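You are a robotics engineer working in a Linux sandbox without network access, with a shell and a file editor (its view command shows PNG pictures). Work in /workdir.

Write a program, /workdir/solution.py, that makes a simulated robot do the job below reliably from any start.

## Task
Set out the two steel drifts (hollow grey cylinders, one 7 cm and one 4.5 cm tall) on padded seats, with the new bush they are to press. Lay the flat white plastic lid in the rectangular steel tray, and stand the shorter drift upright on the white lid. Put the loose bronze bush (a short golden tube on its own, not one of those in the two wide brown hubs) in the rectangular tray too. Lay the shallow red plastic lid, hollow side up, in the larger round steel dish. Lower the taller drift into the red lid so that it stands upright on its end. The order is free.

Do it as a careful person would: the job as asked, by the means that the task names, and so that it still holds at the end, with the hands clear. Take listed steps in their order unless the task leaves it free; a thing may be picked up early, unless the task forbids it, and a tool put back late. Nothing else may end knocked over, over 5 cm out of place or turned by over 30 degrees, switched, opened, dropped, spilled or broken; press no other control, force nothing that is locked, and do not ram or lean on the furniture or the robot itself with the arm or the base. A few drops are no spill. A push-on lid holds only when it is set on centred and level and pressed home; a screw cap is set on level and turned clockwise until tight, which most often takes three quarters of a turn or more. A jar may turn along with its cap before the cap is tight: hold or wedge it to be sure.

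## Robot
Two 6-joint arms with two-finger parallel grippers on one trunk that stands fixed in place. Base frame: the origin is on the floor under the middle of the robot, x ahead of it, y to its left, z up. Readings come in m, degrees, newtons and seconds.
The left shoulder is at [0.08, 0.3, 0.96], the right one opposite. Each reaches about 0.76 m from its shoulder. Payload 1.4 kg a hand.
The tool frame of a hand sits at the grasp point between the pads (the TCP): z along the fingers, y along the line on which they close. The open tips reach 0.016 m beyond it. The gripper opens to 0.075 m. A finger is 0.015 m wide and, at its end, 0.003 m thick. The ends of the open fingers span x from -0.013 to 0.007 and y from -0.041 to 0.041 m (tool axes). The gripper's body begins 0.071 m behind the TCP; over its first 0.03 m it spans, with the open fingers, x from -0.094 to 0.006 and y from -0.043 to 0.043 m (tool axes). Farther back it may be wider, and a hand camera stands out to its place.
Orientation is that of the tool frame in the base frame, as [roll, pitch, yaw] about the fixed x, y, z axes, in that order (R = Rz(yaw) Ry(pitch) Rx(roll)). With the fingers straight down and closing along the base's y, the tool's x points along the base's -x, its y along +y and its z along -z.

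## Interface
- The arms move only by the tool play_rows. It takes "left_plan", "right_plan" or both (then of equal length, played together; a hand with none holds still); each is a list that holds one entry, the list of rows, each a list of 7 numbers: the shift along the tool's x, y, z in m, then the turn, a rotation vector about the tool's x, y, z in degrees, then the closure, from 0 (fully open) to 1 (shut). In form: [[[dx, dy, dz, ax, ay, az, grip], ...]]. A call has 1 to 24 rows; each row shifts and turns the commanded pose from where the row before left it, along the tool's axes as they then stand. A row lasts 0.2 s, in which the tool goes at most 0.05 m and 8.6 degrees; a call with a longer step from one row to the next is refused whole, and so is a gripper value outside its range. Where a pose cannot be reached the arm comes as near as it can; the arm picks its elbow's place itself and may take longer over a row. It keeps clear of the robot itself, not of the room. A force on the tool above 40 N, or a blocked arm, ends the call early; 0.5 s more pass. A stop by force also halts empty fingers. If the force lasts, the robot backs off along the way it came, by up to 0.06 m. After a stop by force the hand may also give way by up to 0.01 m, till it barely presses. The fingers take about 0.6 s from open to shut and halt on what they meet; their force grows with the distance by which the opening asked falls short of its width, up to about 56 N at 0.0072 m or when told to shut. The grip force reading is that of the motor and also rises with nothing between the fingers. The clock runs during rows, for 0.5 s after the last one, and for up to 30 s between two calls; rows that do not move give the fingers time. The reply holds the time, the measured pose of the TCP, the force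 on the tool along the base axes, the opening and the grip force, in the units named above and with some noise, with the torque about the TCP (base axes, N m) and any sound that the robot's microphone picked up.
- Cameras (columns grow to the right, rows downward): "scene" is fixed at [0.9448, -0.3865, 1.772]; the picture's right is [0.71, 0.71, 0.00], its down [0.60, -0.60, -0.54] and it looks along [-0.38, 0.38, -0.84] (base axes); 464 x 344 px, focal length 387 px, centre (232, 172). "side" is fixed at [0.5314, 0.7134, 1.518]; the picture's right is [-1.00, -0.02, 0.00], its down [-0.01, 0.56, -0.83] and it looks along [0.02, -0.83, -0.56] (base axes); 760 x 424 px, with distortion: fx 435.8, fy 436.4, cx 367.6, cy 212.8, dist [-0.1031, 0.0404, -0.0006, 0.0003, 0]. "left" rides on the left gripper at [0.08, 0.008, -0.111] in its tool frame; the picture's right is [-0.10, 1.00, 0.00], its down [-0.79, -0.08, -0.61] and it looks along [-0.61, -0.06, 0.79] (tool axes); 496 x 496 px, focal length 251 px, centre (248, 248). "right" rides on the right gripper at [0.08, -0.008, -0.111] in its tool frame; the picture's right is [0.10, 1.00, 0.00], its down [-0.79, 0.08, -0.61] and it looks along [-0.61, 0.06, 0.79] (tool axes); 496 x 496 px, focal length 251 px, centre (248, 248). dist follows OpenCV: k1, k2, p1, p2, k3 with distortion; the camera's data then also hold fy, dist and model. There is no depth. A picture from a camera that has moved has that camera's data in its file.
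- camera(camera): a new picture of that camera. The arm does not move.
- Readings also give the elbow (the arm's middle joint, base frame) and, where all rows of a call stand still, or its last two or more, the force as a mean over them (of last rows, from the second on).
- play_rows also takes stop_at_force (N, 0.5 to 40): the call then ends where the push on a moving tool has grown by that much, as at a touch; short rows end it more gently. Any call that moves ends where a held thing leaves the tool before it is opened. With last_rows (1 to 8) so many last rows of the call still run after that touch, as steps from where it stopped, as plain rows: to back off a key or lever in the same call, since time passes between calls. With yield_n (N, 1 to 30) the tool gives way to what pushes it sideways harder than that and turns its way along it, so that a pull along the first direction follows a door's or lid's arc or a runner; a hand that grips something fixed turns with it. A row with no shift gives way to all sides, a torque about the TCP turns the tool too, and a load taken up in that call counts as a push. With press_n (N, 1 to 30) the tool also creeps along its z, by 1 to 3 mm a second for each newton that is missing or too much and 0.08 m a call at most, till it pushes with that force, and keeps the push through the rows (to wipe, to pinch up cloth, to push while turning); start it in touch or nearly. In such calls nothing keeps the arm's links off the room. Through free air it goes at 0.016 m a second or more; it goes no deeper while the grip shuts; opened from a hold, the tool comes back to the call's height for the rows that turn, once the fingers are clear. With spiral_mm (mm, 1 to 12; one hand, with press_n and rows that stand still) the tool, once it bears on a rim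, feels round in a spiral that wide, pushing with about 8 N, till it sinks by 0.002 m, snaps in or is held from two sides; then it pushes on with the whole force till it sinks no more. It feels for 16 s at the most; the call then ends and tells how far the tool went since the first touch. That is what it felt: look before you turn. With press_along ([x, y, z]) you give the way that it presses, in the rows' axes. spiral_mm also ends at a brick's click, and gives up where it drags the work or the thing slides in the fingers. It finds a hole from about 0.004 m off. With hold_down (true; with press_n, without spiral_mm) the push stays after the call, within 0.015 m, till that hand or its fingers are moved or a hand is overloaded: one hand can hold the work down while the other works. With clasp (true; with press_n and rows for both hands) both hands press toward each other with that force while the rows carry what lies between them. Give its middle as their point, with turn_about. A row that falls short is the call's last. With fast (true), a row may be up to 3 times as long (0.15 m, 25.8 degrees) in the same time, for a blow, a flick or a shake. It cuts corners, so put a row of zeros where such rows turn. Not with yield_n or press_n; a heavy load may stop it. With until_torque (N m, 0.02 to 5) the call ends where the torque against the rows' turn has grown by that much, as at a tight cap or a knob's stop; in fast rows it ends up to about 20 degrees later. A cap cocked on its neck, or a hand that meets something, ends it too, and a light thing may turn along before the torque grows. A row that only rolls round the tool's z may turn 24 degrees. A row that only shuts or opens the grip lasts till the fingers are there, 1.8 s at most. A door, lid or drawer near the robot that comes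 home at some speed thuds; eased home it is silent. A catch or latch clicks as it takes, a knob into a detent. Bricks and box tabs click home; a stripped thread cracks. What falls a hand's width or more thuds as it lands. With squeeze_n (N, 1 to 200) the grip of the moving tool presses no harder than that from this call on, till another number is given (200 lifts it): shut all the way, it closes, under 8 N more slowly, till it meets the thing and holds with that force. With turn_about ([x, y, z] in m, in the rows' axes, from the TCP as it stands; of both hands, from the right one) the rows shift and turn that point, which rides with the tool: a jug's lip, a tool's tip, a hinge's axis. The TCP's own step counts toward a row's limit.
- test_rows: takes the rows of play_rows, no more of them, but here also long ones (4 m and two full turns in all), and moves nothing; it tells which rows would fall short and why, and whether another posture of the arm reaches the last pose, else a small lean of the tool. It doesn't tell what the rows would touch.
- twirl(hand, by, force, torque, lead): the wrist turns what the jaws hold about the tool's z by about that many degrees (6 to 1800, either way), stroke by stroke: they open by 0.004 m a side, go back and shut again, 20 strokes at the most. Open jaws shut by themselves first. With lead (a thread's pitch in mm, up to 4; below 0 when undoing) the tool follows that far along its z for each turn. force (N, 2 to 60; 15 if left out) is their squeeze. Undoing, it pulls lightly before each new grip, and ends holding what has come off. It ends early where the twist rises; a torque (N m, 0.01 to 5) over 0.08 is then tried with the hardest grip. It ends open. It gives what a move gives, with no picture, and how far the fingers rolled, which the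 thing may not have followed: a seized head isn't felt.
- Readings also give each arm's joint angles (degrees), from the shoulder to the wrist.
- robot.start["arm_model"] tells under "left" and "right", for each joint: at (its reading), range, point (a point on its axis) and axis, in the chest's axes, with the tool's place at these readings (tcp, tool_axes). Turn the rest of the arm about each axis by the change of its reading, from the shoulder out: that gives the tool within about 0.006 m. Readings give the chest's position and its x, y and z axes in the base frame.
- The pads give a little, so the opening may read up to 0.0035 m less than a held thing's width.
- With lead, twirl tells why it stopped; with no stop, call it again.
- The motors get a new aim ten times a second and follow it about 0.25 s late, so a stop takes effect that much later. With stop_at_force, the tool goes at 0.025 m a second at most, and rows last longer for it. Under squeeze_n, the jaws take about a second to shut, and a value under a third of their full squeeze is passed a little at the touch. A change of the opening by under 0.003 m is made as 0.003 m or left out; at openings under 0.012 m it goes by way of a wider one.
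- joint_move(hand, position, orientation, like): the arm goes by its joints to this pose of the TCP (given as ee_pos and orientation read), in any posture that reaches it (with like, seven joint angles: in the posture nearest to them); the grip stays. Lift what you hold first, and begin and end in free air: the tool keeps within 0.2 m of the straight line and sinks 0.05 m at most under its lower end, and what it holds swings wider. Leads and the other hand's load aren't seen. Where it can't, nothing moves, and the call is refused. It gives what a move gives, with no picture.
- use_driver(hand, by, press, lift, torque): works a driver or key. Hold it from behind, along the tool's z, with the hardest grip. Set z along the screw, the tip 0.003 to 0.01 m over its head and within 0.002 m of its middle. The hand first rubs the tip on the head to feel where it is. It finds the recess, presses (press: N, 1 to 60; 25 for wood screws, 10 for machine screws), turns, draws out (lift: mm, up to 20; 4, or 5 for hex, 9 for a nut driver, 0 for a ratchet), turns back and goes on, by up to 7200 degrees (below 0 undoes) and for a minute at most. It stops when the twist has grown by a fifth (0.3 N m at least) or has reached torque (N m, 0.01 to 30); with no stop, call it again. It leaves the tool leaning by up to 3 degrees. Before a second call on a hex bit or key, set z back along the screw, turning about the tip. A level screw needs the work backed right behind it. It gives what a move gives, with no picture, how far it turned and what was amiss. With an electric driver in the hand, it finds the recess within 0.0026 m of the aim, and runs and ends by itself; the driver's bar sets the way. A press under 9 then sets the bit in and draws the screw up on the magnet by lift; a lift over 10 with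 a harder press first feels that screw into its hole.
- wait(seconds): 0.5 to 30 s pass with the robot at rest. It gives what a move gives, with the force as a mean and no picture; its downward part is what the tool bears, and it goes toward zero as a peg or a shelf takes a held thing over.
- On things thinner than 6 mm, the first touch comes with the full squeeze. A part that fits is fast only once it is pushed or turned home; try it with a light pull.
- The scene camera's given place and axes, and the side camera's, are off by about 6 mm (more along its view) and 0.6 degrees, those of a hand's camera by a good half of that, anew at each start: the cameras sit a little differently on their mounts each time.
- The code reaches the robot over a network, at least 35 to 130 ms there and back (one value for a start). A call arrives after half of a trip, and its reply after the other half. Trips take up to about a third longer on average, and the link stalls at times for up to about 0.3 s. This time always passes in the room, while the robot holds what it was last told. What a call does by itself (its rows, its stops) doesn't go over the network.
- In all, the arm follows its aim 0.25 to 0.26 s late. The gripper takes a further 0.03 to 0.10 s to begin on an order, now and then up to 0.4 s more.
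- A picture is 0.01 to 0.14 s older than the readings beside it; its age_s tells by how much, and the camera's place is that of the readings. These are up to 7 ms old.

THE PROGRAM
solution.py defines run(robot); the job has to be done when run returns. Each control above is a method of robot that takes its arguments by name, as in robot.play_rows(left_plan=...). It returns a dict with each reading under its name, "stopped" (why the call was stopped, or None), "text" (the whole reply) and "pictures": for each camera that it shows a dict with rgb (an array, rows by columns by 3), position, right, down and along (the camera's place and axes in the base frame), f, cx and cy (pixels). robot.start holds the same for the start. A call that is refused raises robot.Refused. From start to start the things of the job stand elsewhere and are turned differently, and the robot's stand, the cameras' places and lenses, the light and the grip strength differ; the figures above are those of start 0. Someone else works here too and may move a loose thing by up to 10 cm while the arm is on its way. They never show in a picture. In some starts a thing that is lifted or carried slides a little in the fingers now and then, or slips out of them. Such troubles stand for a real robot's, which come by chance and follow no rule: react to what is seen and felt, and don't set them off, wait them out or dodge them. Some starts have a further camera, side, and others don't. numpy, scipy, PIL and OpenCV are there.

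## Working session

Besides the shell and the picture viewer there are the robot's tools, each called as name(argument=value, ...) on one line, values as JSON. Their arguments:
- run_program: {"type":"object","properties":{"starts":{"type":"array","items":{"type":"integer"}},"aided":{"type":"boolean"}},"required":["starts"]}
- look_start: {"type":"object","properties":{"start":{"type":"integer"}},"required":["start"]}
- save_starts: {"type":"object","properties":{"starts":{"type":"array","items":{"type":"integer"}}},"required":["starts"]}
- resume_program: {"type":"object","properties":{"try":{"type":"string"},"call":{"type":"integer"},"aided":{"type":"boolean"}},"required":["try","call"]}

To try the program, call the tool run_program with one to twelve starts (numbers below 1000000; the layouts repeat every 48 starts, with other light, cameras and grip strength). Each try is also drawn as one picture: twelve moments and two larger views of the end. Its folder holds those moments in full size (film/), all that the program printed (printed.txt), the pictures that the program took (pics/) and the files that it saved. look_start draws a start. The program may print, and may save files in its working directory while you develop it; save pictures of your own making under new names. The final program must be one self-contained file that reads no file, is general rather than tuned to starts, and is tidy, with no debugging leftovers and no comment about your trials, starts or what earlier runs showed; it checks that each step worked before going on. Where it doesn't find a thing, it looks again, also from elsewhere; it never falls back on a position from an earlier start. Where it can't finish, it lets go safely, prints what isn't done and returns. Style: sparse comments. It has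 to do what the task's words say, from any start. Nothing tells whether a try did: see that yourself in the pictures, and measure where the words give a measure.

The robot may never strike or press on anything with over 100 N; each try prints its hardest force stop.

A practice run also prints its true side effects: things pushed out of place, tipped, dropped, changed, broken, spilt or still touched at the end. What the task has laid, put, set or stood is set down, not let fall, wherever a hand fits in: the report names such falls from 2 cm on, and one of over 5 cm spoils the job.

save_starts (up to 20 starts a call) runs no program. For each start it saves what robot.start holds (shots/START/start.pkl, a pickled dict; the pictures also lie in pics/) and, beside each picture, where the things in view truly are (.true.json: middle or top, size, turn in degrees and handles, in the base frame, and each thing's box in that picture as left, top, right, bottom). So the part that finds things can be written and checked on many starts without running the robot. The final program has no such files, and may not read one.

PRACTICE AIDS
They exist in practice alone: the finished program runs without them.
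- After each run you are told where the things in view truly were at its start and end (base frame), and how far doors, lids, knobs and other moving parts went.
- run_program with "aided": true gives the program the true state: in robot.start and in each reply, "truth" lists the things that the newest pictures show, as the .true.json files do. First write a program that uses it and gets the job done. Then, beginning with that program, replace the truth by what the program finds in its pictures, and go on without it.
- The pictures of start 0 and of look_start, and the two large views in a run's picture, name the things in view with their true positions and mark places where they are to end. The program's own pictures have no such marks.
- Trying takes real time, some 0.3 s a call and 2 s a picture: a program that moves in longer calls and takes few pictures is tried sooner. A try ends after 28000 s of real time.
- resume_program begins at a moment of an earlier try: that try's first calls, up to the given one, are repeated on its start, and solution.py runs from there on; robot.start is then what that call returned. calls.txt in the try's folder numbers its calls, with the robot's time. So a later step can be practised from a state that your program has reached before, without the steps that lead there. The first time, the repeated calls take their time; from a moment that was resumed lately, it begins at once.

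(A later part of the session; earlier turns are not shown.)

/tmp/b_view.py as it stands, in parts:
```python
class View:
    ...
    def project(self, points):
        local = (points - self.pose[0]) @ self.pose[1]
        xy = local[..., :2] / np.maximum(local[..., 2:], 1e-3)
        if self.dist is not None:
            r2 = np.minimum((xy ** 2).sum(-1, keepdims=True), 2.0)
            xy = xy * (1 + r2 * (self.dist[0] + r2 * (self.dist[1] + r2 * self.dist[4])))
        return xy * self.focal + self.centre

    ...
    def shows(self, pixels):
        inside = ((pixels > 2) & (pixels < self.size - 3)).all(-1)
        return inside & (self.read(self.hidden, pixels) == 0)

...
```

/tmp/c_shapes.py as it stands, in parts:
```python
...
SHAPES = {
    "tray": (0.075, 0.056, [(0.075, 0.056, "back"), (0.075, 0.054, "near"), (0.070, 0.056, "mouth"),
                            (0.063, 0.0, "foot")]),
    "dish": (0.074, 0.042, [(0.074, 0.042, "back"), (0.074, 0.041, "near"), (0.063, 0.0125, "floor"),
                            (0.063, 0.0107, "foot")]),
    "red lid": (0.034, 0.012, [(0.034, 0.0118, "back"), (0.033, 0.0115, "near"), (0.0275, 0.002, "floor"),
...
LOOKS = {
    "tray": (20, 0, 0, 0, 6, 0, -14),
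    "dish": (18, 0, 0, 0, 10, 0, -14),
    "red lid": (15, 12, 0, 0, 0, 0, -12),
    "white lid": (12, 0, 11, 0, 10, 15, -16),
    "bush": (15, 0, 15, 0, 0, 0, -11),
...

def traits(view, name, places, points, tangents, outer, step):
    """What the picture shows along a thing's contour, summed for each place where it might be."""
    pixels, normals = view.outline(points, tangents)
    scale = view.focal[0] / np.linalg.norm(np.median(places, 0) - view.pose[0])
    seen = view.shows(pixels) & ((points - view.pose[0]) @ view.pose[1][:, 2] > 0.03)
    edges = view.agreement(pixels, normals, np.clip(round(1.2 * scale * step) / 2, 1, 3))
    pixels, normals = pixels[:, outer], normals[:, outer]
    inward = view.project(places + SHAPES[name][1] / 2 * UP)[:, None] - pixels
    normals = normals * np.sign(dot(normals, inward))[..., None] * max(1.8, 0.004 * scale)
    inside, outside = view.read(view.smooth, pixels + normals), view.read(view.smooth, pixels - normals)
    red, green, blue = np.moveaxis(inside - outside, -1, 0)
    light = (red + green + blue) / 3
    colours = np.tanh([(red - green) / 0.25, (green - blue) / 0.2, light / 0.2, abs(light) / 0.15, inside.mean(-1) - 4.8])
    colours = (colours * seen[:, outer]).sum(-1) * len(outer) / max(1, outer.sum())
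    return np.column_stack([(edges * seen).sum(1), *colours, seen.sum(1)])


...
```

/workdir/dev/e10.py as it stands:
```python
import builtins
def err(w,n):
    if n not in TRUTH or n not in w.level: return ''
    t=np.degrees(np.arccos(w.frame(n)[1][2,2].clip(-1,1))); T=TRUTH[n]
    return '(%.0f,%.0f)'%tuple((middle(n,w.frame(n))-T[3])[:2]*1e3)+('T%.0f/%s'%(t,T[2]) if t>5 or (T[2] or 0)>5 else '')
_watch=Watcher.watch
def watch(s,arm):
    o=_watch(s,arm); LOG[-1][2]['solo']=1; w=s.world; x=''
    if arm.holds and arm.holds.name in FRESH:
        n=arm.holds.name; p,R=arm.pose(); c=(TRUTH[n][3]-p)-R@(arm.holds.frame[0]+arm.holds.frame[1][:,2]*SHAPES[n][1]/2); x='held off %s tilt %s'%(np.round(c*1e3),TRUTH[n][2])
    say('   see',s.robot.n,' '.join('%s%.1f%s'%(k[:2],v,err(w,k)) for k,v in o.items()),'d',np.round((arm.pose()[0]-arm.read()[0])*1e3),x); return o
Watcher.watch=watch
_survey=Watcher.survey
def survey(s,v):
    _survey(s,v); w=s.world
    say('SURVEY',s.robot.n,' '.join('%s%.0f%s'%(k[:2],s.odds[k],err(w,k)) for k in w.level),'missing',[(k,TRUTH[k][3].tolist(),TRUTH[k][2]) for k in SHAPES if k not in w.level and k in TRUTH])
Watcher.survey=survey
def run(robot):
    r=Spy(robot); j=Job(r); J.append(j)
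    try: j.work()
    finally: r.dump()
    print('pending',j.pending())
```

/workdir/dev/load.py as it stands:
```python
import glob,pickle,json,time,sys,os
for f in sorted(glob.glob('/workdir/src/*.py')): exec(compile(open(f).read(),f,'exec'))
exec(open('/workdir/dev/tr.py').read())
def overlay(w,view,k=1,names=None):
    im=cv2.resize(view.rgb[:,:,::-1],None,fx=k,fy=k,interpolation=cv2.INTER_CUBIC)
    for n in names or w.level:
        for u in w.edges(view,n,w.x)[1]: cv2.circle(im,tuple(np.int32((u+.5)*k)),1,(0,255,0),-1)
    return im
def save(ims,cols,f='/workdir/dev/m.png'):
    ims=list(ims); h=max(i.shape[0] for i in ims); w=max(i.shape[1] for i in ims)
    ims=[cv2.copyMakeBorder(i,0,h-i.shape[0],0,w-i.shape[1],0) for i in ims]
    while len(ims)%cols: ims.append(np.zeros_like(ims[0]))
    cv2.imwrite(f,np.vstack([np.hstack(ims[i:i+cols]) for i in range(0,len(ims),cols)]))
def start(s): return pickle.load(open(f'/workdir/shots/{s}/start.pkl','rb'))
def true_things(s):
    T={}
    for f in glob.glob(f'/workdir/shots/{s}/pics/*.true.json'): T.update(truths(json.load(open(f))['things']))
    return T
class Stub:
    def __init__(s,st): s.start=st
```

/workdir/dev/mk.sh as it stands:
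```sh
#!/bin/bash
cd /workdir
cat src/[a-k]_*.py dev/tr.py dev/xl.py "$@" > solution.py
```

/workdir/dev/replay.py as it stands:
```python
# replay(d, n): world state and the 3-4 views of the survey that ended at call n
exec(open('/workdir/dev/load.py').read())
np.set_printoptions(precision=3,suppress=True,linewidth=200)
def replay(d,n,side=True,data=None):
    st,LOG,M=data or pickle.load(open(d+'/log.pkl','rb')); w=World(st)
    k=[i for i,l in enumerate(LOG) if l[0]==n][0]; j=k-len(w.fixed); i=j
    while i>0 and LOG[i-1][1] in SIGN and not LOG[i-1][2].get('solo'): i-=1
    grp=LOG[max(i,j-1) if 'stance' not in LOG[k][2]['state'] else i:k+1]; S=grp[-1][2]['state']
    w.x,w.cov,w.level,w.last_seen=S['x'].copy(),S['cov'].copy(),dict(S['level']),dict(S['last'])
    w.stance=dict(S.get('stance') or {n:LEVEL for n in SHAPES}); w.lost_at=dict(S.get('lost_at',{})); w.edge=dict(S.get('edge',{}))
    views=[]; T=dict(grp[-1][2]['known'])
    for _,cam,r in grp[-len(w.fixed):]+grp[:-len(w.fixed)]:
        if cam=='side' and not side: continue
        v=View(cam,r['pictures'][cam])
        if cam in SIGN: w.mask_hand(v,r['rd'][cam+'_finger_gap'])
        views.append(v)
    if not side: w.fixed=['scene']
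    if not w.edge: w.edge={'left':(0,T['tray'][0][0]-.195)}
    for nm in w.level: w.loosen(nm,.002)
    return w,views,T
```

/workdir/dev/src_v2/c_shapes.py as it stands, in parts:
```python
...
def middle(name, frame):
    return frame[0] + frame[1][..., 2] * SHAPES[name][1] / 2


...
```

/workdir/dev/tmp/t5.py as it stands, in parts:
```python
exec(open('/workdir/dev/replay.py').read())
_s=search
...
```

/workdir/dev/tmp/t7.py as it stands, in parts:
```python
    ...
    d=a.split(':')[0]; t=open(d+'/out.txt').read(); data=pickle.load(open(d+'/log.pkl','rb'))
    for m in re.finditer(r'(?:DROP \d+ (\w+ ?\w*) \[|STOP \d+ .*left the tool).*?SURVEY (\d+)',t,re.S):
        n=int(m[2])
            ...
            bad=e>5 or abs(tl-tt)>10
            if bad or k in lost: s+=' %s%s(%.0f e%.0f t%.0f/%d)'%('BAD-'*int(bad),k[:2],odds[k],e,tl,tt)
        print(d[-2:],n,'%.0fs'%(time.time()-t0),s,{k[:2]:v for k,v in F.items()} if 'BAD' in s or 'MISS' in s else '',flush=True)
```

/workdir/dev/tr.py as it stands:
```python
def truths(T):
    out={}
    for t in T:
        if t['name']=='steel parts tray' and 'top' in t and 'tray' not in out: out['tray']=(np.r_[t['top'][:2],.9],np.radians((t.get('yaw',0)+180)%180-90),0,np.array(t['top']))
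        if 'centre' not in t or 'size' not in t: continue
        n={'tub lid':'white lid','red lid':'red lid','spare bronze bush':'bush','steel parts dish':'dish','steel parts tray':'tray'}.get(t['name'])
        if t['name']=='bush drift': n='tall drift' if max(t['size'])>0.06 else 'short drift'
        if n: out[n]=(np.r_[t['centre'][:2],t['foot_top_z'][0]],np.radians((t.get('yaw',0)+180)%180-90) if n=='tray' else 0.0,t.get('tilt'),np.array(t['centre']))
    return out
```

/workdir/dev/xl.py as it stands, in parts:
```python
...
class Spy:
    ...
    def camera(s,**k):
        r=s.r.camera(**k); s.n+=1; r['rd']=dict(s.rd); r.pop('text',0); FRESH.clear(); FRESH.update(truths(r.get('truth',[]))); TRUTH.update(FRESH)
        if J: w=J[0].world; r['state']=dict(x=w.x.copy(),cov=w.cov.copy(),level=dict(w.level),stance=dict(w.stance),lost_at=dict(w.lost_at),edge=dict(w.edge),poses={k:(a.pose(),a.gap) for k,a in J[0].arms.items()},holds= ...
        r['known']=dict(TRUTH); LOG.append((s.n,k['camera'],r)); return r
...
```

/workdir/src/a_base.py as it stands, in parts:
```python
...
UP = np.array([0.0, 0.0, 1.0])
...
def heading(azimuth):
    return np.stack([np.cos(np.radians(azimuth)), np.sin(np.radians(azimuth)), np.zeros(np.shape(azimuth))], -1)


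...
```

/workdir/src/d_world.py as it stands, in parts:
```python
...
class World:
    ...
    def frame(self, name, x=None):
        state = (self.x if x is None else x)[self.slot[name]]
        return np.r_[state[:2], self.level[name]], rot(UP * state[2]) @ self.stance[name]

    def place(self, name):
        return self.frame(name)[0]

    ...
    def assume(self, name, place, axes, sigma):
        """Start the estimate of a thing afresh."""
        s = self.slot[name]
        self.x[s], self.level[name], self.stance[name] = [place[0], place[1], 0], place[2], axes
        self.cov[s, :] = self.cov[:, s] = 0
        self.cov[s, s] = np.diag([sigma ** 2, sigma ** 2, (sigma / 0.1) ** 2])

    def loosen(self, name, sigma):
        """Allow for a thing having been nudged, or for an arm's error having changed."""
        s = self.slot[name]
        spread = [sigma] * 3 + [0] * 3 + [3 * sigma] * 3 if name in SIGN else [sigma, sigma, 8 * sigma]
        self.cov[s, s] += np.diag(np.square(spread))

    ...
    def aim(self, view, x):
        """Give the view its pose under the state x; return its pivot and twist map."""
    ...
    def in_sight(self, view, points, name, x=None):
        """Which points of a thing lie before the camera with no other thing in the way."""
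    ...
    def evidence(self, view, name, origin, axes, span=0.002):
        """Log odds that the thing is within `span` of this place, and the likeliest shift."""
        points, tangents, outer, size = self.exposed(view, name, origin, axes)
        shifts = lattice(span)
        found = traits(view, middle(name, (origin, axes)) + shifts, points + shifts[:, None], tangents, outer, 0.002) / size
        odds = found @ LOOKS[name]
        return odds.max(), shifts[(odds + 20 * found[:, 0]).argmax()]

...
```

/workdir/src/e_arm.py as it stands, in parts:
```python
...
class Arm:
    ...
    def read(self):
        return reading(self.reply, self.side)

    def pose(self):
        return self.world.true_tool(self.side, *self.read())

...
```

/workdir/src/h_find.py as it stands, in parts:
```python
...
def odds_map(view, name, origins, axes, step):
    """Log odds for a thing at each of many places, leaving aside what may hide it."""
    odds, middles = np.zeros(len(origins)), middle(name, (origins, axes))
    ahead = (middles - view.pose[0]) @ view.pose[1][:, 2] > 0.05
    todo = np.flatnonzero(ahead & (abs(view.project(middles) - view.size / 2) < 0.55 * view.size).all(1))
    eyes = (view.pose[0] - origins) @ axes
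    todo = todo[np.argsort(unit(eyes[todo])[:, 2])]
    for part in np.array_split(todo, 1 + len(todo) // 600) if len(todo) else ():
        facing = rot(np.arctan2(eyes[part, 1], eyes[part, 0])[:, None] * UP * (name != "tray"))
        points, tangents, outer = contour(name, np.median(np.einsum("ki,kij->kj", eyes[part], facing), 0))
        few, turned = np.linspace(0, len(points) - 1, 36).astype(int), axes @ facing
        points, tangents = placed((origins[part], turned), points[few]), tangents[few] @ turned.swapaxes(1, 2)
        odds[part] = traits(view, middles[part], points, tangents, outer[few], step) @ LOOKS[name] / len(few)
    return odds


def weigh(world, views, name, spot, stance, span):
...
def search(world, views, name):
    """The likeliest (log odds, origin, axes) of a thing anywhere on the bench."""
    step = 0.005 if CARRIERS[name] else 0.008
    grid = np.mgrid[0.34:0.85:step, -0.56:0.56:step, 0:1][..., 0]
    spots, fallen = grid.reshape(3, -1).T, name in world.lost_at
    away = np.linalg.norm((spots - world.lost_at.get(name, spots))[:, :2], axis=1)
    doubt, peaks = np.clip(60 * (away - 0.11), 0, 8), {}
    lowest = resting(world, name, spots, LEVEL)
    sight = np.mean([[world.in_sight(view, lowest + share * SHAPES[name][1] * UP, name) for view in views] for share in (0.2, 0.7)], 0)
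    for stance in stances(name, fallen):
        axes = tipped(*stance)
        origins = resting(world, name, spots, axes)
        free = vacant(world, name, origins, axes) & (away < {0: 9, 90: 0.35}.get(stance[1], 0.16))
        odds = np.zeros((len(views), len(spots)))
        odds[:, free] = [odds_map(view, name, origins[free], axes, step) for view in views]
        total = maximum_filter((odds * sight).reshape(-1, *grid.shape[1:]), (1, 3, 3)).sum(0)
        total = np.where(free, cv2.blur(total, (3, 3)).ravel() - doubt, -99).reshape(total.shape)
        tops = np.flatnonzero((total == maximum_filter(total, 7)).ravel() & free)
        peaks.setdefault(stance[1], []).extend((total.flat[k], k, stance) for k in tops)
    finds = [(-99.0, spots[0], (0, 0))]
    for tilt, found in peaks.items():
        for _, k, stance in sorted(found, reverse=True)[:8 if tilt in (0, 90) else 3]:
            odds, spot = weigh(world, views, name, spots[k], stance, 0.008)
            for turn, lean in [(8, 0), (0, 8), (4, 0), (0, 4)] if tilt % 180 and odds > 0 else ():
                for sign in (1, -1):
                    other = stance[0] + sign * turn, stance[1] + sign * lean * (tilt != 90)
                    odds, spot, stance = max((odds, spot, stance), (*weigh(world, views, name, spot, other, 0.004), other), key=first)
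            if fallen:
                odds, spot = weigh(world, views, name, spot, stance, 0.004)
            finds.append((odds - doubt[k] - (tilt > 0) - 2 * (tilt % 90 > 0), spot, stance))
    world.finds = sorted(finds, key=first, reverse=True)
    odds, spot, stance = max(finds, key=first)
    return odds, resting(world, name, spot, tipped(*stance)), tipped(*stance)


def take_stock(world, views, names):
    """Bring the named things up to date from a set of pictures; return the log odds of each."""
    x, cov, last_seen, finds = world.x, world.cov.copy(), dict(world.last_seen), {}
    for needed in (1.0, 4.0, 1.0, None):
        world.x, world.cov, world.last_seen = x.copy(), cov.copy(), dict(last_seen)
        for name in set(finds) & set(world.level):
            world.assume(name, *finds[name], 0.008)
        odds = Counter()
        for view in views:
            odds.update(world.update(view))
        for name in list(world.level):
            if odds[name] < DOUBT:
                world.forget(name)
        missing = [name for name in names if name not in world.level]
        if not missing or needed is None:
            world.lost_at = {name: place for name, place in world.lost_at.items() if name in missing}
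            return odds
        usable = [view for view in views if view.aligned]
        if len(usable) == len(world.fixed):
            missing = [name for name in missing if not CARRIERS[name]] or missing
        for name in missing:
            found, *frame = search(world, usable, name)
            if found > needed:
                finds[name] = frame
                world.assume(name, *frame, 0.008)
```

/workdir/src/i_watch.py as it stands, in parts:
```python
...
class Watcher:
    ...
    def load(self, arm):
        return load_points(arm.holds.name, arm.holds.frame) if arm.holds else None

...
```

run_program(starts=[32,33,34], aided=true)

```text
start 32: the program crashed; ended at 312 s after 215 calls; force stops 0; side effects: none; picture: runs/024_start32/film.png
truly, at the start (base frame, m): tub lid middle [0.527, -0.21, 0.902], turned 103.0 degrees; steel parts tray top [0.68, -0.13, 0.902], turned -90.0 degrees; bush drift middle [0.542, -0.005, 0.922], turned -11.0 degrees; spare bronze bush middle [0.54, -0.13, 0.91], turned -90.0 degrees; red lid middle [0.59, 0.314, 0.906], turned 118.0 degrees; dish top [0.675, 0.161, 0.914], turned 89.0 degrees; bush drift middle [0.527, 0.147, 0.935], turned 27.0 degrees; red lid top [0.59, 0.314, 0.904], turned 118.0 degrees; steel parts dish middle [0.675, 0.161, 0.921], turned 89.0 degrees; hex key middle [0.654, -0.484, 0.902], turned -175.0 degrees; steel parts tray middle [0.68, -0.13, 0.928], turned -90.0 degrees; ring pliers middle [0.794, -0.478, 0.906], turned -90.0 degrees; pliers handle middle [0.781, -0.526, 0.906], turned to -0.0 degrees (shut 0.0, open 24.0); funnel middle [0.83, 0.19, 0.962], turned -90.0 degrees
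truly, at the end (base frame, m): tub lid middle [0.699, -0.105, 0.906], turned 123.0 degrees; steel parts tray top [0.68, -0.13, 0.902], turned -90.0 degrees; bush drift middle [0.699, -0.102, 0.931], turned -26.0 degrees; spare bronze bush middle [0.688, -0.171, 0.914], turned -117.0 degrees; red lid middle [0.677, 0.16, 0.92], turned 96.0 degrees; dish top [0.675, 0.161, 0.914], turned 90.0 degrees; bush drift middle [0.68, 0.162, 0.953], turned 33.0 degrees; red lid top [0.677, 0.16, 0.918], turned 96.0 degrees; hex key middle [0.654, -0.484, 0.902], turned -175.0 degrees; steel parts dish middle [0.675, 0.161, 0.921], turned 90.0 degrees; steel parts tray middle [0.68, -0.13, 0.928], turned -90.0 degrees
truly, parts that move: pliers handle turns from 0 (shut) to 24 (open) degrees: -0 at the start, -0 to -0 on the way, -0 at the end; test key slides from 0 (shut) to 2 (open) mm: -0 at the start, -0 to -0 on the way, -0 at the end; tester on key slides from 0 (shut) to 2 (open) mm: -0 at the start, -0 to -0 on the way, -0 at the end; bath heat key slides from 0 (shut) to 2 (open) mm: -0 at the start, -0 to -0 on the way, -0 at the end; bath start key slides from 0 (shut) to 2 (open) mm: -0 at the start, -0 to -0 on the way, -0 at the end
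Traceback (most recent call last):
  File "solution.py", line 1799, in run
    finally: r.dump()
             ~~~~~~^^
  File "solution.py", line 1758, in dump
    def dump(s): pickle.dump((s.start,LOG,MOVES),open('log.pkl','wb'))
                 ~~~~~~~~~~~^^^^^^^^^^^^^^^^^^^^^^^^^^^^^^^^^^^^^^^^^^
_pickle.PicklingError: Can't pickle <function seat_goal at 0x7f1f212737e0>: import of module '<run_path>' failed

start 33: the program crashed; ended at 353 s after 221 calls; force stops 0; side effects: none; picture: runs/024_start33/film.png
truly, at the start (base frame, m): tub lid middle [0.518, -0.133, 0.902], turned 90.0 degrees; steel parts tray top [0.68, -0.03, 0.902], turned -90.0 degrees; bush drift middle [0.56, 0.049, 0.922], turned 72.0 degrees; spare bronze bush middle [0.54, -0.03, 0.91], turned -90.0 degrees; red lid middle [0.546, 0.308, 0.906], turned -113.0 degrees; dish top [0.68, 0.19, 0.914], turned -90.0 degrees; bush drift middle [0.571, 0.177, 0.935], turned 5.0 degrees; red lid top [0.546, 0.308, 0.904], turned -113.0 degrees; hex key middle [0.654, -0.384, 0.902], turned -175.0 degrees; steel parts dish middle [0.68, 0.19, 0.921], turned -90.0 degrees; ring pliers middle [0.794, -0.378, 0.906], turned -90.0 degrees; steel parts tray middle [0.68, -0.03, 0.928], turned -90.0 degrees; pliers handle middle [0.781, -0.426, 0.906], turned to -0.0 degrees (shut 0.0, open 24.0); funnel middle [0.83, 0.29, 0.962], turned -90.0 degrees
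truly, at the end (base frame, m): tub lid middle [0.7, -0.008, 0.906], turned 126.0 degrees; steel parts tray top [0.68, -0.03, 0.902], turned -90.0 degrees; bush drift middle [0.695, -0.016, 0.931], turned 74.0 degrees; spare bronze bush middle [0.674, -0.071, 0.914], turned -124.0 degrees; red lid middle [0.681, 0.189, 0.92], turned -123.0 degrees; dish top [0.68, 0.19, 0.914], turned -90.0 degrees; bush drift middle [0.686, 0.191, 0.953], turned 7.0 degrees; red lid top [0.681, 0.189, 0.918], turned -123.0 degrees; hex key middle [0.654, -0.384, 0.902], turned -175.0 degrees; steel parts dish middle [0.68, 0.19, 0.921], turned -90.0 degrees; ring pliers middle [0.794, -0.378, 0.906], turned -90.0 degrees; steel parts tray middle [0.68, -0.03, 0.928], turned -90.0 degrees
truly, parts that move: pliers handle turns from 0 (shut) to 24 (open) degrees: -0 at the start, -0 to -0 on the way, -0 at the end; test key slides from 0 (shut) to 2 (open) mm: -0 at the start, -0 to -0 on the way, -0 at the end; tester on key slides from 0 (shut) to 2 (open) mm: -0 at the start, -0 to -0 on the way, -0 at the end; bath heat key slides from 0 (shut) to 2 (open) mm: -0 at the start, -0 to -0 on the way, -0 at the end
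Setback: the white lid is not where it was.
Traceback (most recent call last):
  File "solution.py", line 1799, in run
    finally: r.dump()
             ~~~~~~^^
  File "solution.py", line 1758, in dump
    def dump(s): pickle.dump((s.start,LOG,MOVES),open('log.pkl','wb'))
                 ~~~~~~~~~~~^^^^^^^^^^^^^^^^^^^^^^^^^^^^^^^^^^^^^^^^^^
_pickle.PicklingError: Can't pickle <function seat_goal at 0x7fcf887937e0>: import of module '<run_path>' failed

start 34: the program crashed; ended at 408 s after 242 calls; force stops 0; side effects: none; picture: runs/024_start34/film.png
truly, at the start (base frame, m): tub lid middle [0.535, -0.274, 0.902], turned -83.0 degrees; steel parts tray top [0.68, -0.13, 0.902], turned -90.0 degrees; bush drift middle [0.535, -0.064, 0.922], turned -70.0 degrees; spare bronze bush middle [0.54, -0.13, 0.91], turned -90.0 degrees; red lid middle [0.544, 0.311, 0.906], turned -161.0 degrees; dish top [0.653, 0.114, 0.914], turned -172.0 degrees; bush drift middle [0.547, -0.002, 0.935], turned -74.0 degrees; red lid top [0.544, 0.311, 0.904], turned -161.0 degrees; hex key middle [0.654, -0.484, 0.902], turned -175.0 degrees; steel parts dish middle [0.653, 0.114, 0.921], turned -172.0 degrees; steel parts tray middle [0.68, -0.13, 0.928], turned -90.0 degrees; ring pliers middle [0.794, -0.478, 0.906], turned -90.0 degrees; pliers handle middle [0.781, -0.526, 0.906], turned to -0.0 degrees (shut 0.0, open 24.0); funnel middle [0.83, 0.19, 0.962], turned -90.0 degrees
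truly, at the end (base frame, m): tub lid middle [0.701, -0.099, 0.906], turned -100.0 degrees; steel parts tray top [0.68, -0.13, 0.902], turned -90.0 degrees; bush drift middle [0.708, -0.095, 0.931], turned -87.0 degrees; spare bronze bush middle [0.67, -0.163, 0.914], turned -103.0 degrees; red lid middle [0.652, 0.115, 0.92], turned -179.0 degrees; dish top [0.653, 0.114, 0.914], turned -172.0 degrees; bush drift middle [0.652, 0.118, 0.953], turned 22.0 degrees; red lid top [0.652, 0.115, 0.918], turned -179.0 degrees; steel parts dish middle [0.653, 0.114, 0.921], turned -172.0 degrees; hex key middle [0.654, -0.484, 0.902], turned -175.0 degrees; steel parts tray middle [0.68, -0.13, 0.928], turned -90.0 degrees
truly, parts that move: pliers handle turns from 0 (shut) to 24 (open) degrees: -0 at the start, -0 to -0 on the way, -0 at the end; test key slides from 0 (shut) to 2 (open) mm: -0 at the start, -0 to -0 on the way, -0 at the end; tester on key slides from 0 (shut) to 2 (open) mm: -0 at the start, -0 to -0 on the way, -0 at the end
Setback: the left hand was stopped.
Traceback (most recent call last):
  File "solution.py", line 1799, in run
    finally: r.dump()
             ~~~~~~^^
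  File "solution.py", line 1758, in dump
    def dump(s): pickle.dump((s.start,LOG,MOVES),open('log.pkl','wb'))
                 ~~~~~~~~~~~^^^^^^^^^^^^^^^^^^^^^^^^^^^^^^^^^^^^^^^^^^
_pickle.PicklingError: Can't pickle <function seat_goal at 0x7fe64a8ef7e0>: import of module '<run_path>' failed
```

```bash
cd /workdir; sed -i 's/holds={k:tuple(a.holds) if/holds={k:tuple(a.holds)[:3] if/' dev/xl.py; grep -B8 -A6 STOP runs/024_start34/out.txt | cut -c1-220; dev/mk.sh dev/e10.py
```

```text
   see 163 tr4.9(-1,1) di4.6(1,1) sh3.8(-1,0) re5.9(0,1) d [ 3.  5. -9.] 
SURVEY 171 tr20(0,3) di18(1,2) ta30(0,0) wh12(-2,0) bu37(-4,1) sh25(-1,-1) re32(-0,1) missing []
#171 OPTION tall drift left seat_goal 0.0120 [ 0.545 -0.     0.959] az-32 t49 0.0750 0.0320
   see 174 tr5.1(-0,3) di3.4(1,3) ta9.0(1,1) sh6.1(-1,-0) re6.1(0,1) d [  3.   6. -11.] 
   see 178 tr5.0(0,3) di3.3(1,3) ta7.3(-0,1) sh4.1(-1,-0) re4.0(-0,1) d [  3.   6. -12.] 
  grasp #182 l [ 0.5461 -0.0004  0.9607] t49.5 err [ 2. -1.  2.] F [-4.  3. -0.] gap 0.0306 56.7 slack 83/76
   see 187 tr3.1(0,3) di3.5(1,2) re2.6(-0,2) d [  2.   7. -14.] held off [-0. -1. -0.] tilt 1
#187 plan tall drift seat_goal 0.0119 [0.65  0.117 0.979] az-17 t49
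   STOP 188 stopped in row 6 (left hand): the held thing left the tool; the commanded pose is now the measured one
#188 SETBACK the left hand was stopped
SURVEY 202 tr28(0,3) di26(1,3) wh13(-3,1) bu45(-4,1) sh38(-0,-0) re44(0,2) ta31(1,1)T90/90 missing []
#202 OPTION tall drift right seat_goal 0.0039 [ 0.56  -0.046  0.929] az50 t26 0.0460 0.0320
   see 206 tr3.7(-0,4) di2.1(1,3) wh1.5(-3,1) sh3.1(-1,0) re3.9(-0,1) ta6.7(1,1)T90/90 d [ 5. -4. -5.] 
   see 209 tr3.6(-0,4) di1.1(1,2) wh1.8(-2,1) sh4.6(-1,0) re2.4(-0,1) ta4.6(1,1)T90/90 d [ 4. -4. -6.] 
  grasp #216 r [ 0.5605 -0.0454  0.9307] t26.3 err [ 0. -0.  2.] F [-5. -2. -1.] gap 0.0306 57.0 slack 50/41
```

```bash
cd /workdir; tail -14 runs/024_start34/out.txt | cut -c1-220
```

```text
SURVEY 202 tr28(0,3) di26(1,3) wh13(-3,1) bu45(-4,1) sh38(-0,-0) re44(0,2) ta31(1,1)T90/90 missing []
#202 OPTION tall drift right seat_goal 0.0039 [ 0.56  -0.046  0.929] az50 t26 0.0460 0.0320
   see 206 tr3.7(-0,4) di2.1(1,3) wh1.5(-3,1) sh3.1(-1,0) re3.9(-0,1) ta6.7(1,1)T90/90 d [ 5. -4. -5.] 
   see 209 tr3.6(-0,4) di1.1(1,2) wh1.8(-2,1) sh4.6(-1,0) re2.4(-0,1) ta4.6(1,1)T90/90 d [ 4. -4. -6.] 
  grasp #216 r [ 0.5605 -0.0454  0.9307] t26.3 err [ 0. -0.  2.] F [-5. -2. -1.] gap 0.0306 57.0 slack 50/41
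   see 220 tr2.9(-0,4) di1.3(1,2) wh2.7(-2,1) sh6.3(-1,0) re1.3(-0,1) d [ 2. -5. -7.] held off [-1. -1. -1.] tilt 89
#220 plan tall drift seat_goal 0.0118 [0.638 0.107 0.971] az35 t73
   see 223 di5.0(1,2) d [  7.  -4. -16.] held off [-2. -1. -0.] tilt 2
#223 plan tall drift seat_goal 0.0118 [0.638 0.107 0.971] az35 t73
   see 225 di4.3(1,2) d [  7.  -4. -18.] held off [-2. -2. -0.] tilt 2
  bear_down #230 r [0.6397 0.1088 0.9688] t75.1 err [ 2.  1. 14.] F [0. 0. 1.] gap 0.0306 57.2 slack 44/35
  release #231 r [0.6419 0.1108 0.9756] t76.9 err [ 3.  3. 21.] F [-4. -2. -1.] gap 0.0597 0.0 slack 44/35
   see 233 di2.7(2,2) re5.5(-2,1) ta3.6(1,1) d [  9.  -3. -15.] 
SURVEY 242 tr18(0,3) di16(0,3) wh12(-3,1) bu37(-4,1) sh25(-1,-0) re20(-2,2) ta14(1,3) missing []
```

View /workdir/runs/024_start34/film.png

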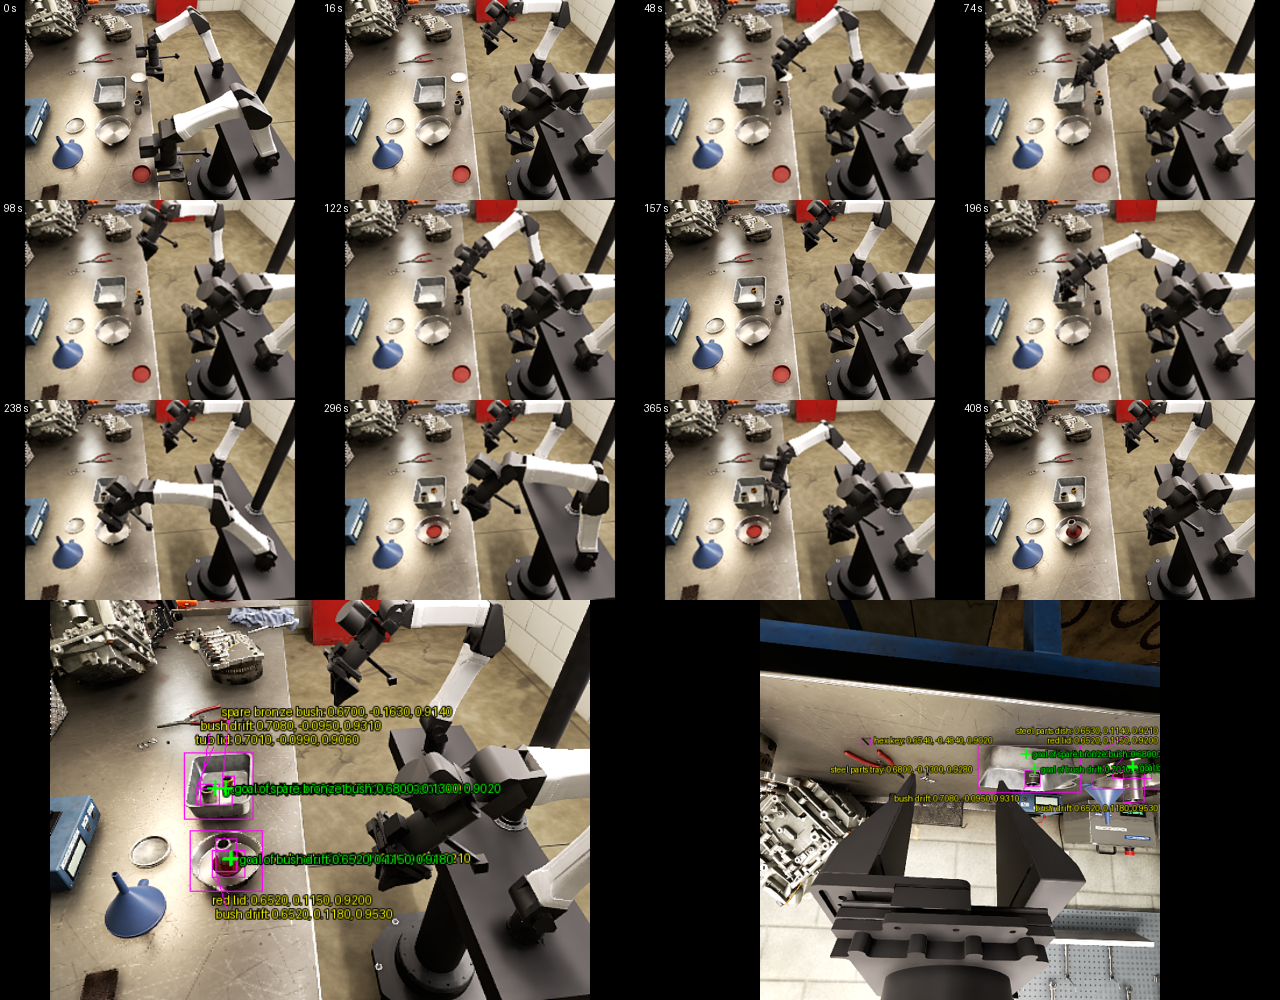

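```bash
cd /workdir; python3 - <<'E'
def sub(f,a,b,c=1):
    t=open(f).read(); assert a in t,(f,a); open(f,'w').write(t.replace(a,b,c))
sub('src/c_shapes.py','''def traits(view''','''def looks(name, axes):
    """A fallen drift mirrors the lamps, so only its edges count."""
    return LOOKS["tall drift" if "drift" in name and axes[2, 2] < 0.9 else name]


def traits(view''')
sub('src/d_world.py','found @ LOOKS[name]','found @ looks(name, axes)')
sub('src/h_find.py','@ LOOKS[name] /','@ looks(name, axes) /')
sub('src/h_find.py','''def take_stock(''','''def groove_depth(world, view, name):
    """How much darker a line runs round a drift near its supposed foot than near its top."""
    (origin, axes), (radius, length, _) = world.frame(name), SHAPES[name]
    eye = (view.pose[0] - origin) @ axes
    around = radius * heading(np.degrees(np.arctan2(eye[1], eye[0])) + np.linspace(-50, 50, 11))
    heights = length * np.array([[0.28], [0.72]]) + np.linspace(-0.005, 0.005, 21)
    points = origin + (around[:, None, None] + heights[..., None] * UP) @ axes.T
    pixels = view.project(points)
    seen = view.shows(pixels) & world.in_sight(view, points.reshape(-1, 3), name).reshape(pixels.shape[:-1])
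    light = view.read(view.log, pixels[seen.all((1, 2))]).mean(-1)
    if len(light) < 5:
        return 0.0
    dips = maximum_filter(np.minimum(light[..., :-6], light[..., 6:]) - light[..., 3:-3], (1, 1, 3))
    return np.subtract(*np.median(dips, 0).max(-1))


def take_stock(''')
E
cat > /tmp/t11.py <<'E'
exec(open('/workdir/dev/replay.py').read())
import re
for a in sys.argv[1:]:
    d=a.split(':')[0]; t=open(d+'/out.txt').read(); data=pickle.load(open(d+'/log.pkl','rb'))
    for m in re.finditer(r'(?:DROP \d+ (\w+ ?\w*) \[|STOP \d+ .*left the tool).*?SURVEY (\d+)',t,re.S):
        n=int(m[2])
        if ':' in a and str(n) not in a.split(':')[1:]: continue
        w,views,TT=replay(d,n,side=False,data=data); t0=time.time(); lost=list(w.lost_at)
        if not any('drift' in k for k in lost): continue
        for p in w.lost_at.values():
            for o in w.level:
                if np.linalg.norm((w.place(o)-p)[:2])<.15: w.loosen(o,.008)
        odds=take_stock(w,views,list(SHAPES)); ref=np.median([(middle(k,w.frame(k))-TT[k][3])[:2] for k in w.level],0); s=''
        for k in SHAPES:
            if k not in w.level: s+=' MISS-%s'%k[:2]; continue
            e=np.linalg.norm((middle(k,w.frame(k))-TT[k][3])[:2]-ref)*1e3; tl=np.degrees(np.arccos(w.frame(k)[1][2,2].clip(-1,1))); tt=TT[k][2] or 0
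            if k=='bush': tt=min(tt,180-tt)
            bad=e>5 or abs(tl-tt)>10
            if bad or 'drift' in k: s+=' %s%s(%.0f e%.0f t%.0f/%d)'%('BAD-'*int(bad),k[:2],odds[k],e,tl,tt)
            if 'drift' in k: s+=str([round(float(groove_depth(w,v,k)),2) for v in views if v.aligned])
        print(d[-2:],n,'%.0fs'%(time.time()-t0),s,flush=True)
E
export OMP_NUM_THREADS=1; (timeout 560 python3 /tmp/t11.py runs/021_start{23,25,26,27} > /tmp/a.txt 2>&1 &); timeout 560 python3 /tmp/t11.py runs/021_start{28,29,30,31} > /tmp/b.txt 2>&1; sleep 25; cat /tmp/a.txt /tmp/b.txt
```

```text
23 123 22s  sh(14 e2 t0/0)[0.0, 0.0, 0.0, 0.0, 0.0] ta(24 e1 t0/0)[-0.0, 0.05, 0.0, 0.13, 0.42]
23 225 52s  BAD-re(12 e292 t0/0) BAD-wh(11 e6 t0/0) sh(10 e2 t0/0)[0.0, 0.0, 0.0, 0.0, 0.0] BAD-ta(1 e151 t90/90)[0.0, 0.0, 0.0, 0.0, 0.0]
25 307 100s  BAD-re(15 e556 t0/0) sh(18 e1 t90/90)[0.18, 0.24, 0.0, 0.0, 0.0, 0.23, 0.0, 0.0, 0.63] BAD-ta(10 e420 t0/98)[0.0, 0.0, 0.0, 0.0, 0.0, 0.0, 0.0, -0.0, -0.0]
26 149 22s  sh(23 e0 t90/90)[0.34, 0.45, 0.86, 0.03, 0.08] ta(19 e2 t0/0)[0.01, 0.41, 0.0, 0.0, 0.0]
26 246 27s  sh(22 e1 t90/90)[0.31, 0.42, 0.47, 0.02, 0.0] ta(24 e3 t90/90)[0.31, 0.58, 0.79, 0.0, 0.37]
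27 125 19s  BAD-bu(0 e10 t90/90) sh(10 e4 t0/0)[0.01, 0.0, 0.0, 0.0, 0.0] ta(16 e2 t0/0)[0.01, 0.56, 0.0, 0.11, 0.0]
28 152 19s  sh(22 e1 t90/90)[0.09, 0.55, 0.73, 0.09, 0.0] ta(30 e0 t0/0)[0.05, 0.83, 0.0, 0.23, 0.0]
28 214 27s  BAD-wh(7 e6 t0/0) sh(18 e1 t90/90)[-0.04, -0.47, -0.72, -0.09, 0.0] ta(21 e1 t90/90)[0.12, 0.44, 0.78, 0.18, 0.0]
29 140 55s  MISS-sh ta(16 e2 t0/0)[0.03, 0.39, 0.0, 0.0, 0.0]
29 261 76s  BAD-sh(9 e1 t0/12)[-0.0, 0.0, 0.0, 0.0, 0.0] BAD-ta(25 e7 t58/56)[0.06, 0.01, -0.01, 0.05, -0.01]
30 150 27s  sh(23 e0 t0/0)[0.03, 0.13, 0.0, 0.09, 0.34] ta(27 e0 t0/0)[0.11, 0.3, 0.0, 0.0, 0.43]
30 253 20s  sh(15 e1 t90/90)[0.0, 0.42, 0.67, 0.02, 0.05] ta(8 e1 t0/0)[0.16, 0.19, 0.3, 0.08, 0.25]
31 169 20s  sh(22 e1 t90/90)[-0.22, -0.22, -0.4, -0.11, -0.29] ta(27 e1 t0/0)[0.09, 0.12, 0.0, 0.16, 0.24]
```

```bash
cd /workdir; grep -n "SURVEY" runs/021_start25/out.txt | tail -5 | cut -c1-250; cat > /tmp/t6.py <<'E'
exec(open('/workdir/dev/replay.py').read())
ims=[]
for r,s,n,nm in [eval(a) for a in sys.argv[1:]]:
    w,views,T=replay(f'runs/{r:03d}_start{s}',n,side=False); print({k:(v[3].tolist(),v[2]) for k,v in T.items()})
    for v in views: w.aim(v,w.x)
    views=[views[0]]+sorted(views[1:],key=lambda v:np.linalg.norm(v.pose[0]-T[nm][3]))[:3]
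    for v in views:
        k=4 if v.name=='scene' else 1.6; im=cv2.resize(v.rgb[:,:,::-1],None,fx=k,fy=k,interpolation=cv2.INTER_CUBIC)
        u=(np.clip(v.project(T[nm][3]),0,v.size)*k).astype(int); im=cv2.copyMakeBorder(im,160,160,160,160,0); im=im[u[1]:u[1]+320,u[0]:u[0]+320].copy(); cv2.putText(im,f'{s} {n}',(3,15),0,.5,(0,255,255)); ims.append(im)
save(ims,4)
E
rm -f dev/m.png; OMP_NUM_THREADS=1 python3 /tmp/t6.py "(21,25,307,'tall drift')" "(21,27,125,'bush')" "(21,29,140,'short drift')"
```

```text
67:SURVEY 261 tr21(3,5) di38(2,4) wh20(4,5) bu21(1,3) sh21(3,1) missing [('red lid', [0.752, 0.079, 0.92], 0), ('tall drift', [0.746, 0.084, 0.938], 98)]
76:SURVEY 307 tr34(4,6) di46(2,4) wh23(3,4) bu21(0,3) ta12(-121,-206)T90/98 re9(44,-548) missing [('short drift', [0.619, -0.111, 0.918], 90)]
78:SURVEY 320 tr23(3,5) di21(3,3) wh21(4,4) bu21(0,4) ta5(-121,-204)T90/98 missing [('red lid', [0.752, 0.079, 0.92], 0), ('short drift', [0.619, -0.111, 0.918], 90)]
80:SURVEY 338 tr27(4,4) di23(4,3) wh15(4,3) bu21(-0,4) ta14(-124,-204)T90/98 missing [('red lid', [0.752, 0.079, 0.92], 0), ('short drift', [0.619, -0.111, 0.918], 90)]
82:SURVEY 355 tr24(4,4) di19(4,3) wh19(4,3) bu20(-0,4) ta12(-123,-202)T90/98 missing [('red lid', [0.752, 0.079, 0.92], 0), ('short drift', [0.619, -0.111, 0.918], 90)]
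{'white lid': ([0.758, -0.103, 0.906], 0), 'tray': ([0.742, -0.13, 0.928], 0), 'short drift': ([0.619, -0.111, 0.918], 90), 'bush': ([0.702, -0.148, 0.914], 0), 'red lid': ([0.752, 0.079, 0.92], 0), 'tall drift': ([0.746, 0.084, 0.938], 98), 'dish': ([0.73, 0.09, 0.921], 0)}
{'white lid': ([0.744, -0.106, 0.906], 0), 'tray': ([0.73, -0.13, 0.928], 0), 'short drift': ([0.684, -0.071, 0.926], 0), 'bush': ([0.676, -0.141, 0.918], 90), 'red lid': ([0.606, 0.284, 0.906], 0), 'tall drift': ([0.619, 0.083, 0.935], 0), 'dish': ([0.73, 0.09, 0.921], 0)}
{'white lid': ([0.7, -0.108, 0.906], 0), 'tray': ([0.68, -0.13, 0.928], 0), 'short drift': ([0.663, -0.07, 0.93], 12), 'bush': ([0.64, -0.154, 0.914], 0), 'red lid': ([0.651, 0.261, 0.906], 0), 'tall drift': ([0.529, 0.099, 0.935], 0), 'dish': ([0.68, 0.09, 0.921], 0)}
```

View /workdir/dev/m.png

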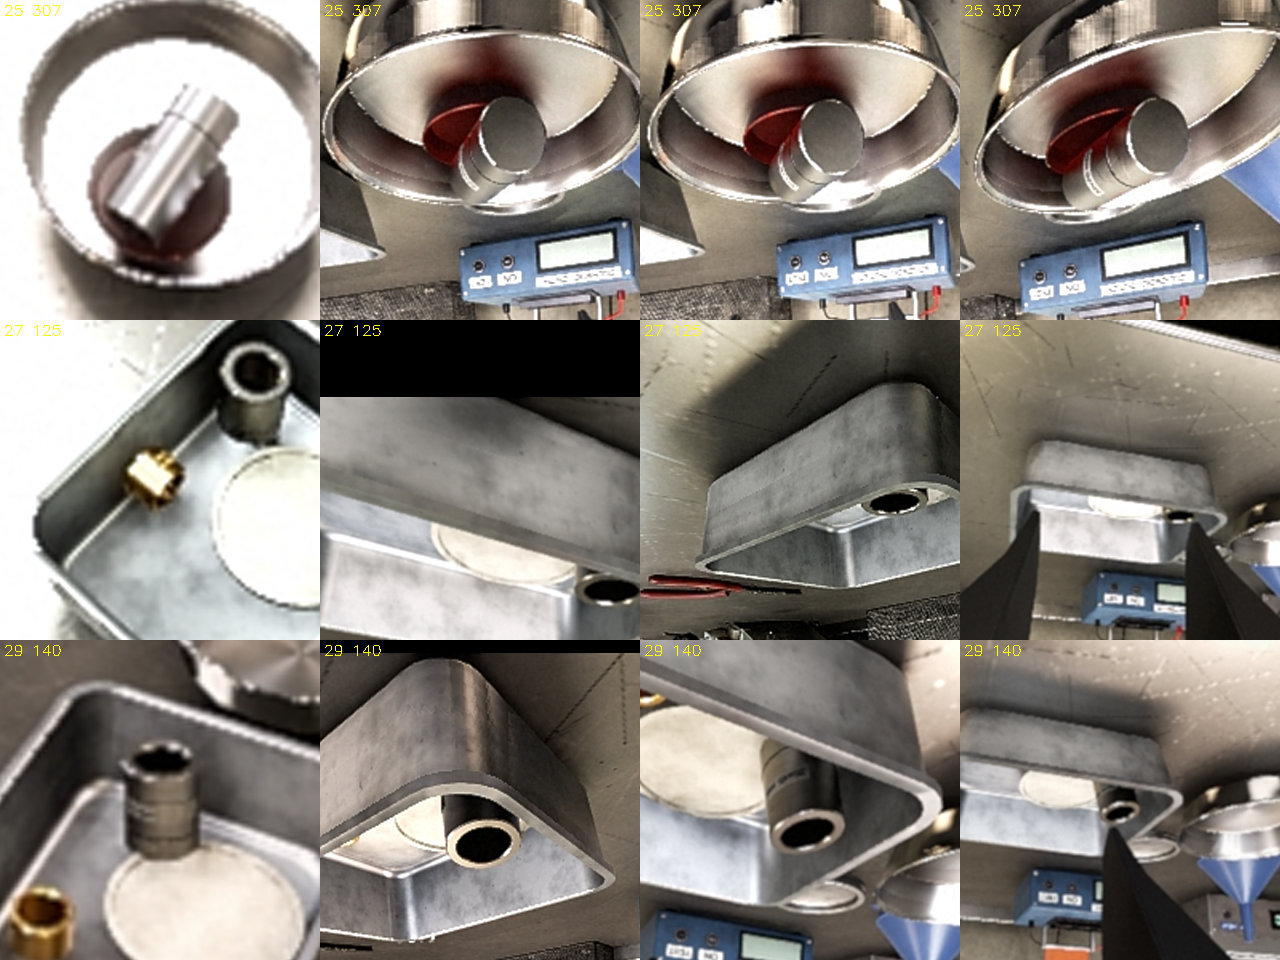

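```bash
cd /workdir; python3 - <<'E'
def sub(f,a,b,c=1):
    t=open(f).read(); assert a in t,(f,a); open(f,'w').write(t.replace(a,b,c))
f='src/h_find.py'
sub(f,'''        if not missing or needed is None:
            world.lost_at''','''        usable = [view for view in views if view.aligned]
        if not missing or needed is None:
            for name in [name for name in world.level if "drift" in name]:
                if sum(groove_depth(world, view, name) for view in usable) < -0.3:
                    origin, axes = world.frame(name)
                    world.assume(name, origin + SHAPES[name][1] * axes[:, 2], axes * [-1, 1, -1], 0.003)
            world.lost_at''')
sub(f,'''            return odds
        usable = [view for view in views if view.aligned]
''','''            return odds
''')
sub(f,'np.clip(60 * (away - 0.11), 0, 8)','np.clip(60 * (away - 0.11), 0, 14)')
sub(f,'''for turn, lean in [(8, 0), (0, 8), (4, 0), (0, 4)] if tilt % 180 and odds > 0 else ():''','''for turn, lean in [(8, 0), (0, 8), (4, 0), (0, 4)] if tilt % 180 and odds > 0 else ():''')
sub(f,'finds.append((odds - doubt[k] - (tilt > 0) - 2 * (tilt % 90 > 0), spot, stance))','finds.append((odds - doubt[k] - (tilt > 0) - 2 * (tilt % 90 > 0) - 3 * (tilt > 110), spot, stance))')
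E
dev/mk.sh dev/e10.py
```

```text
(no output)
```

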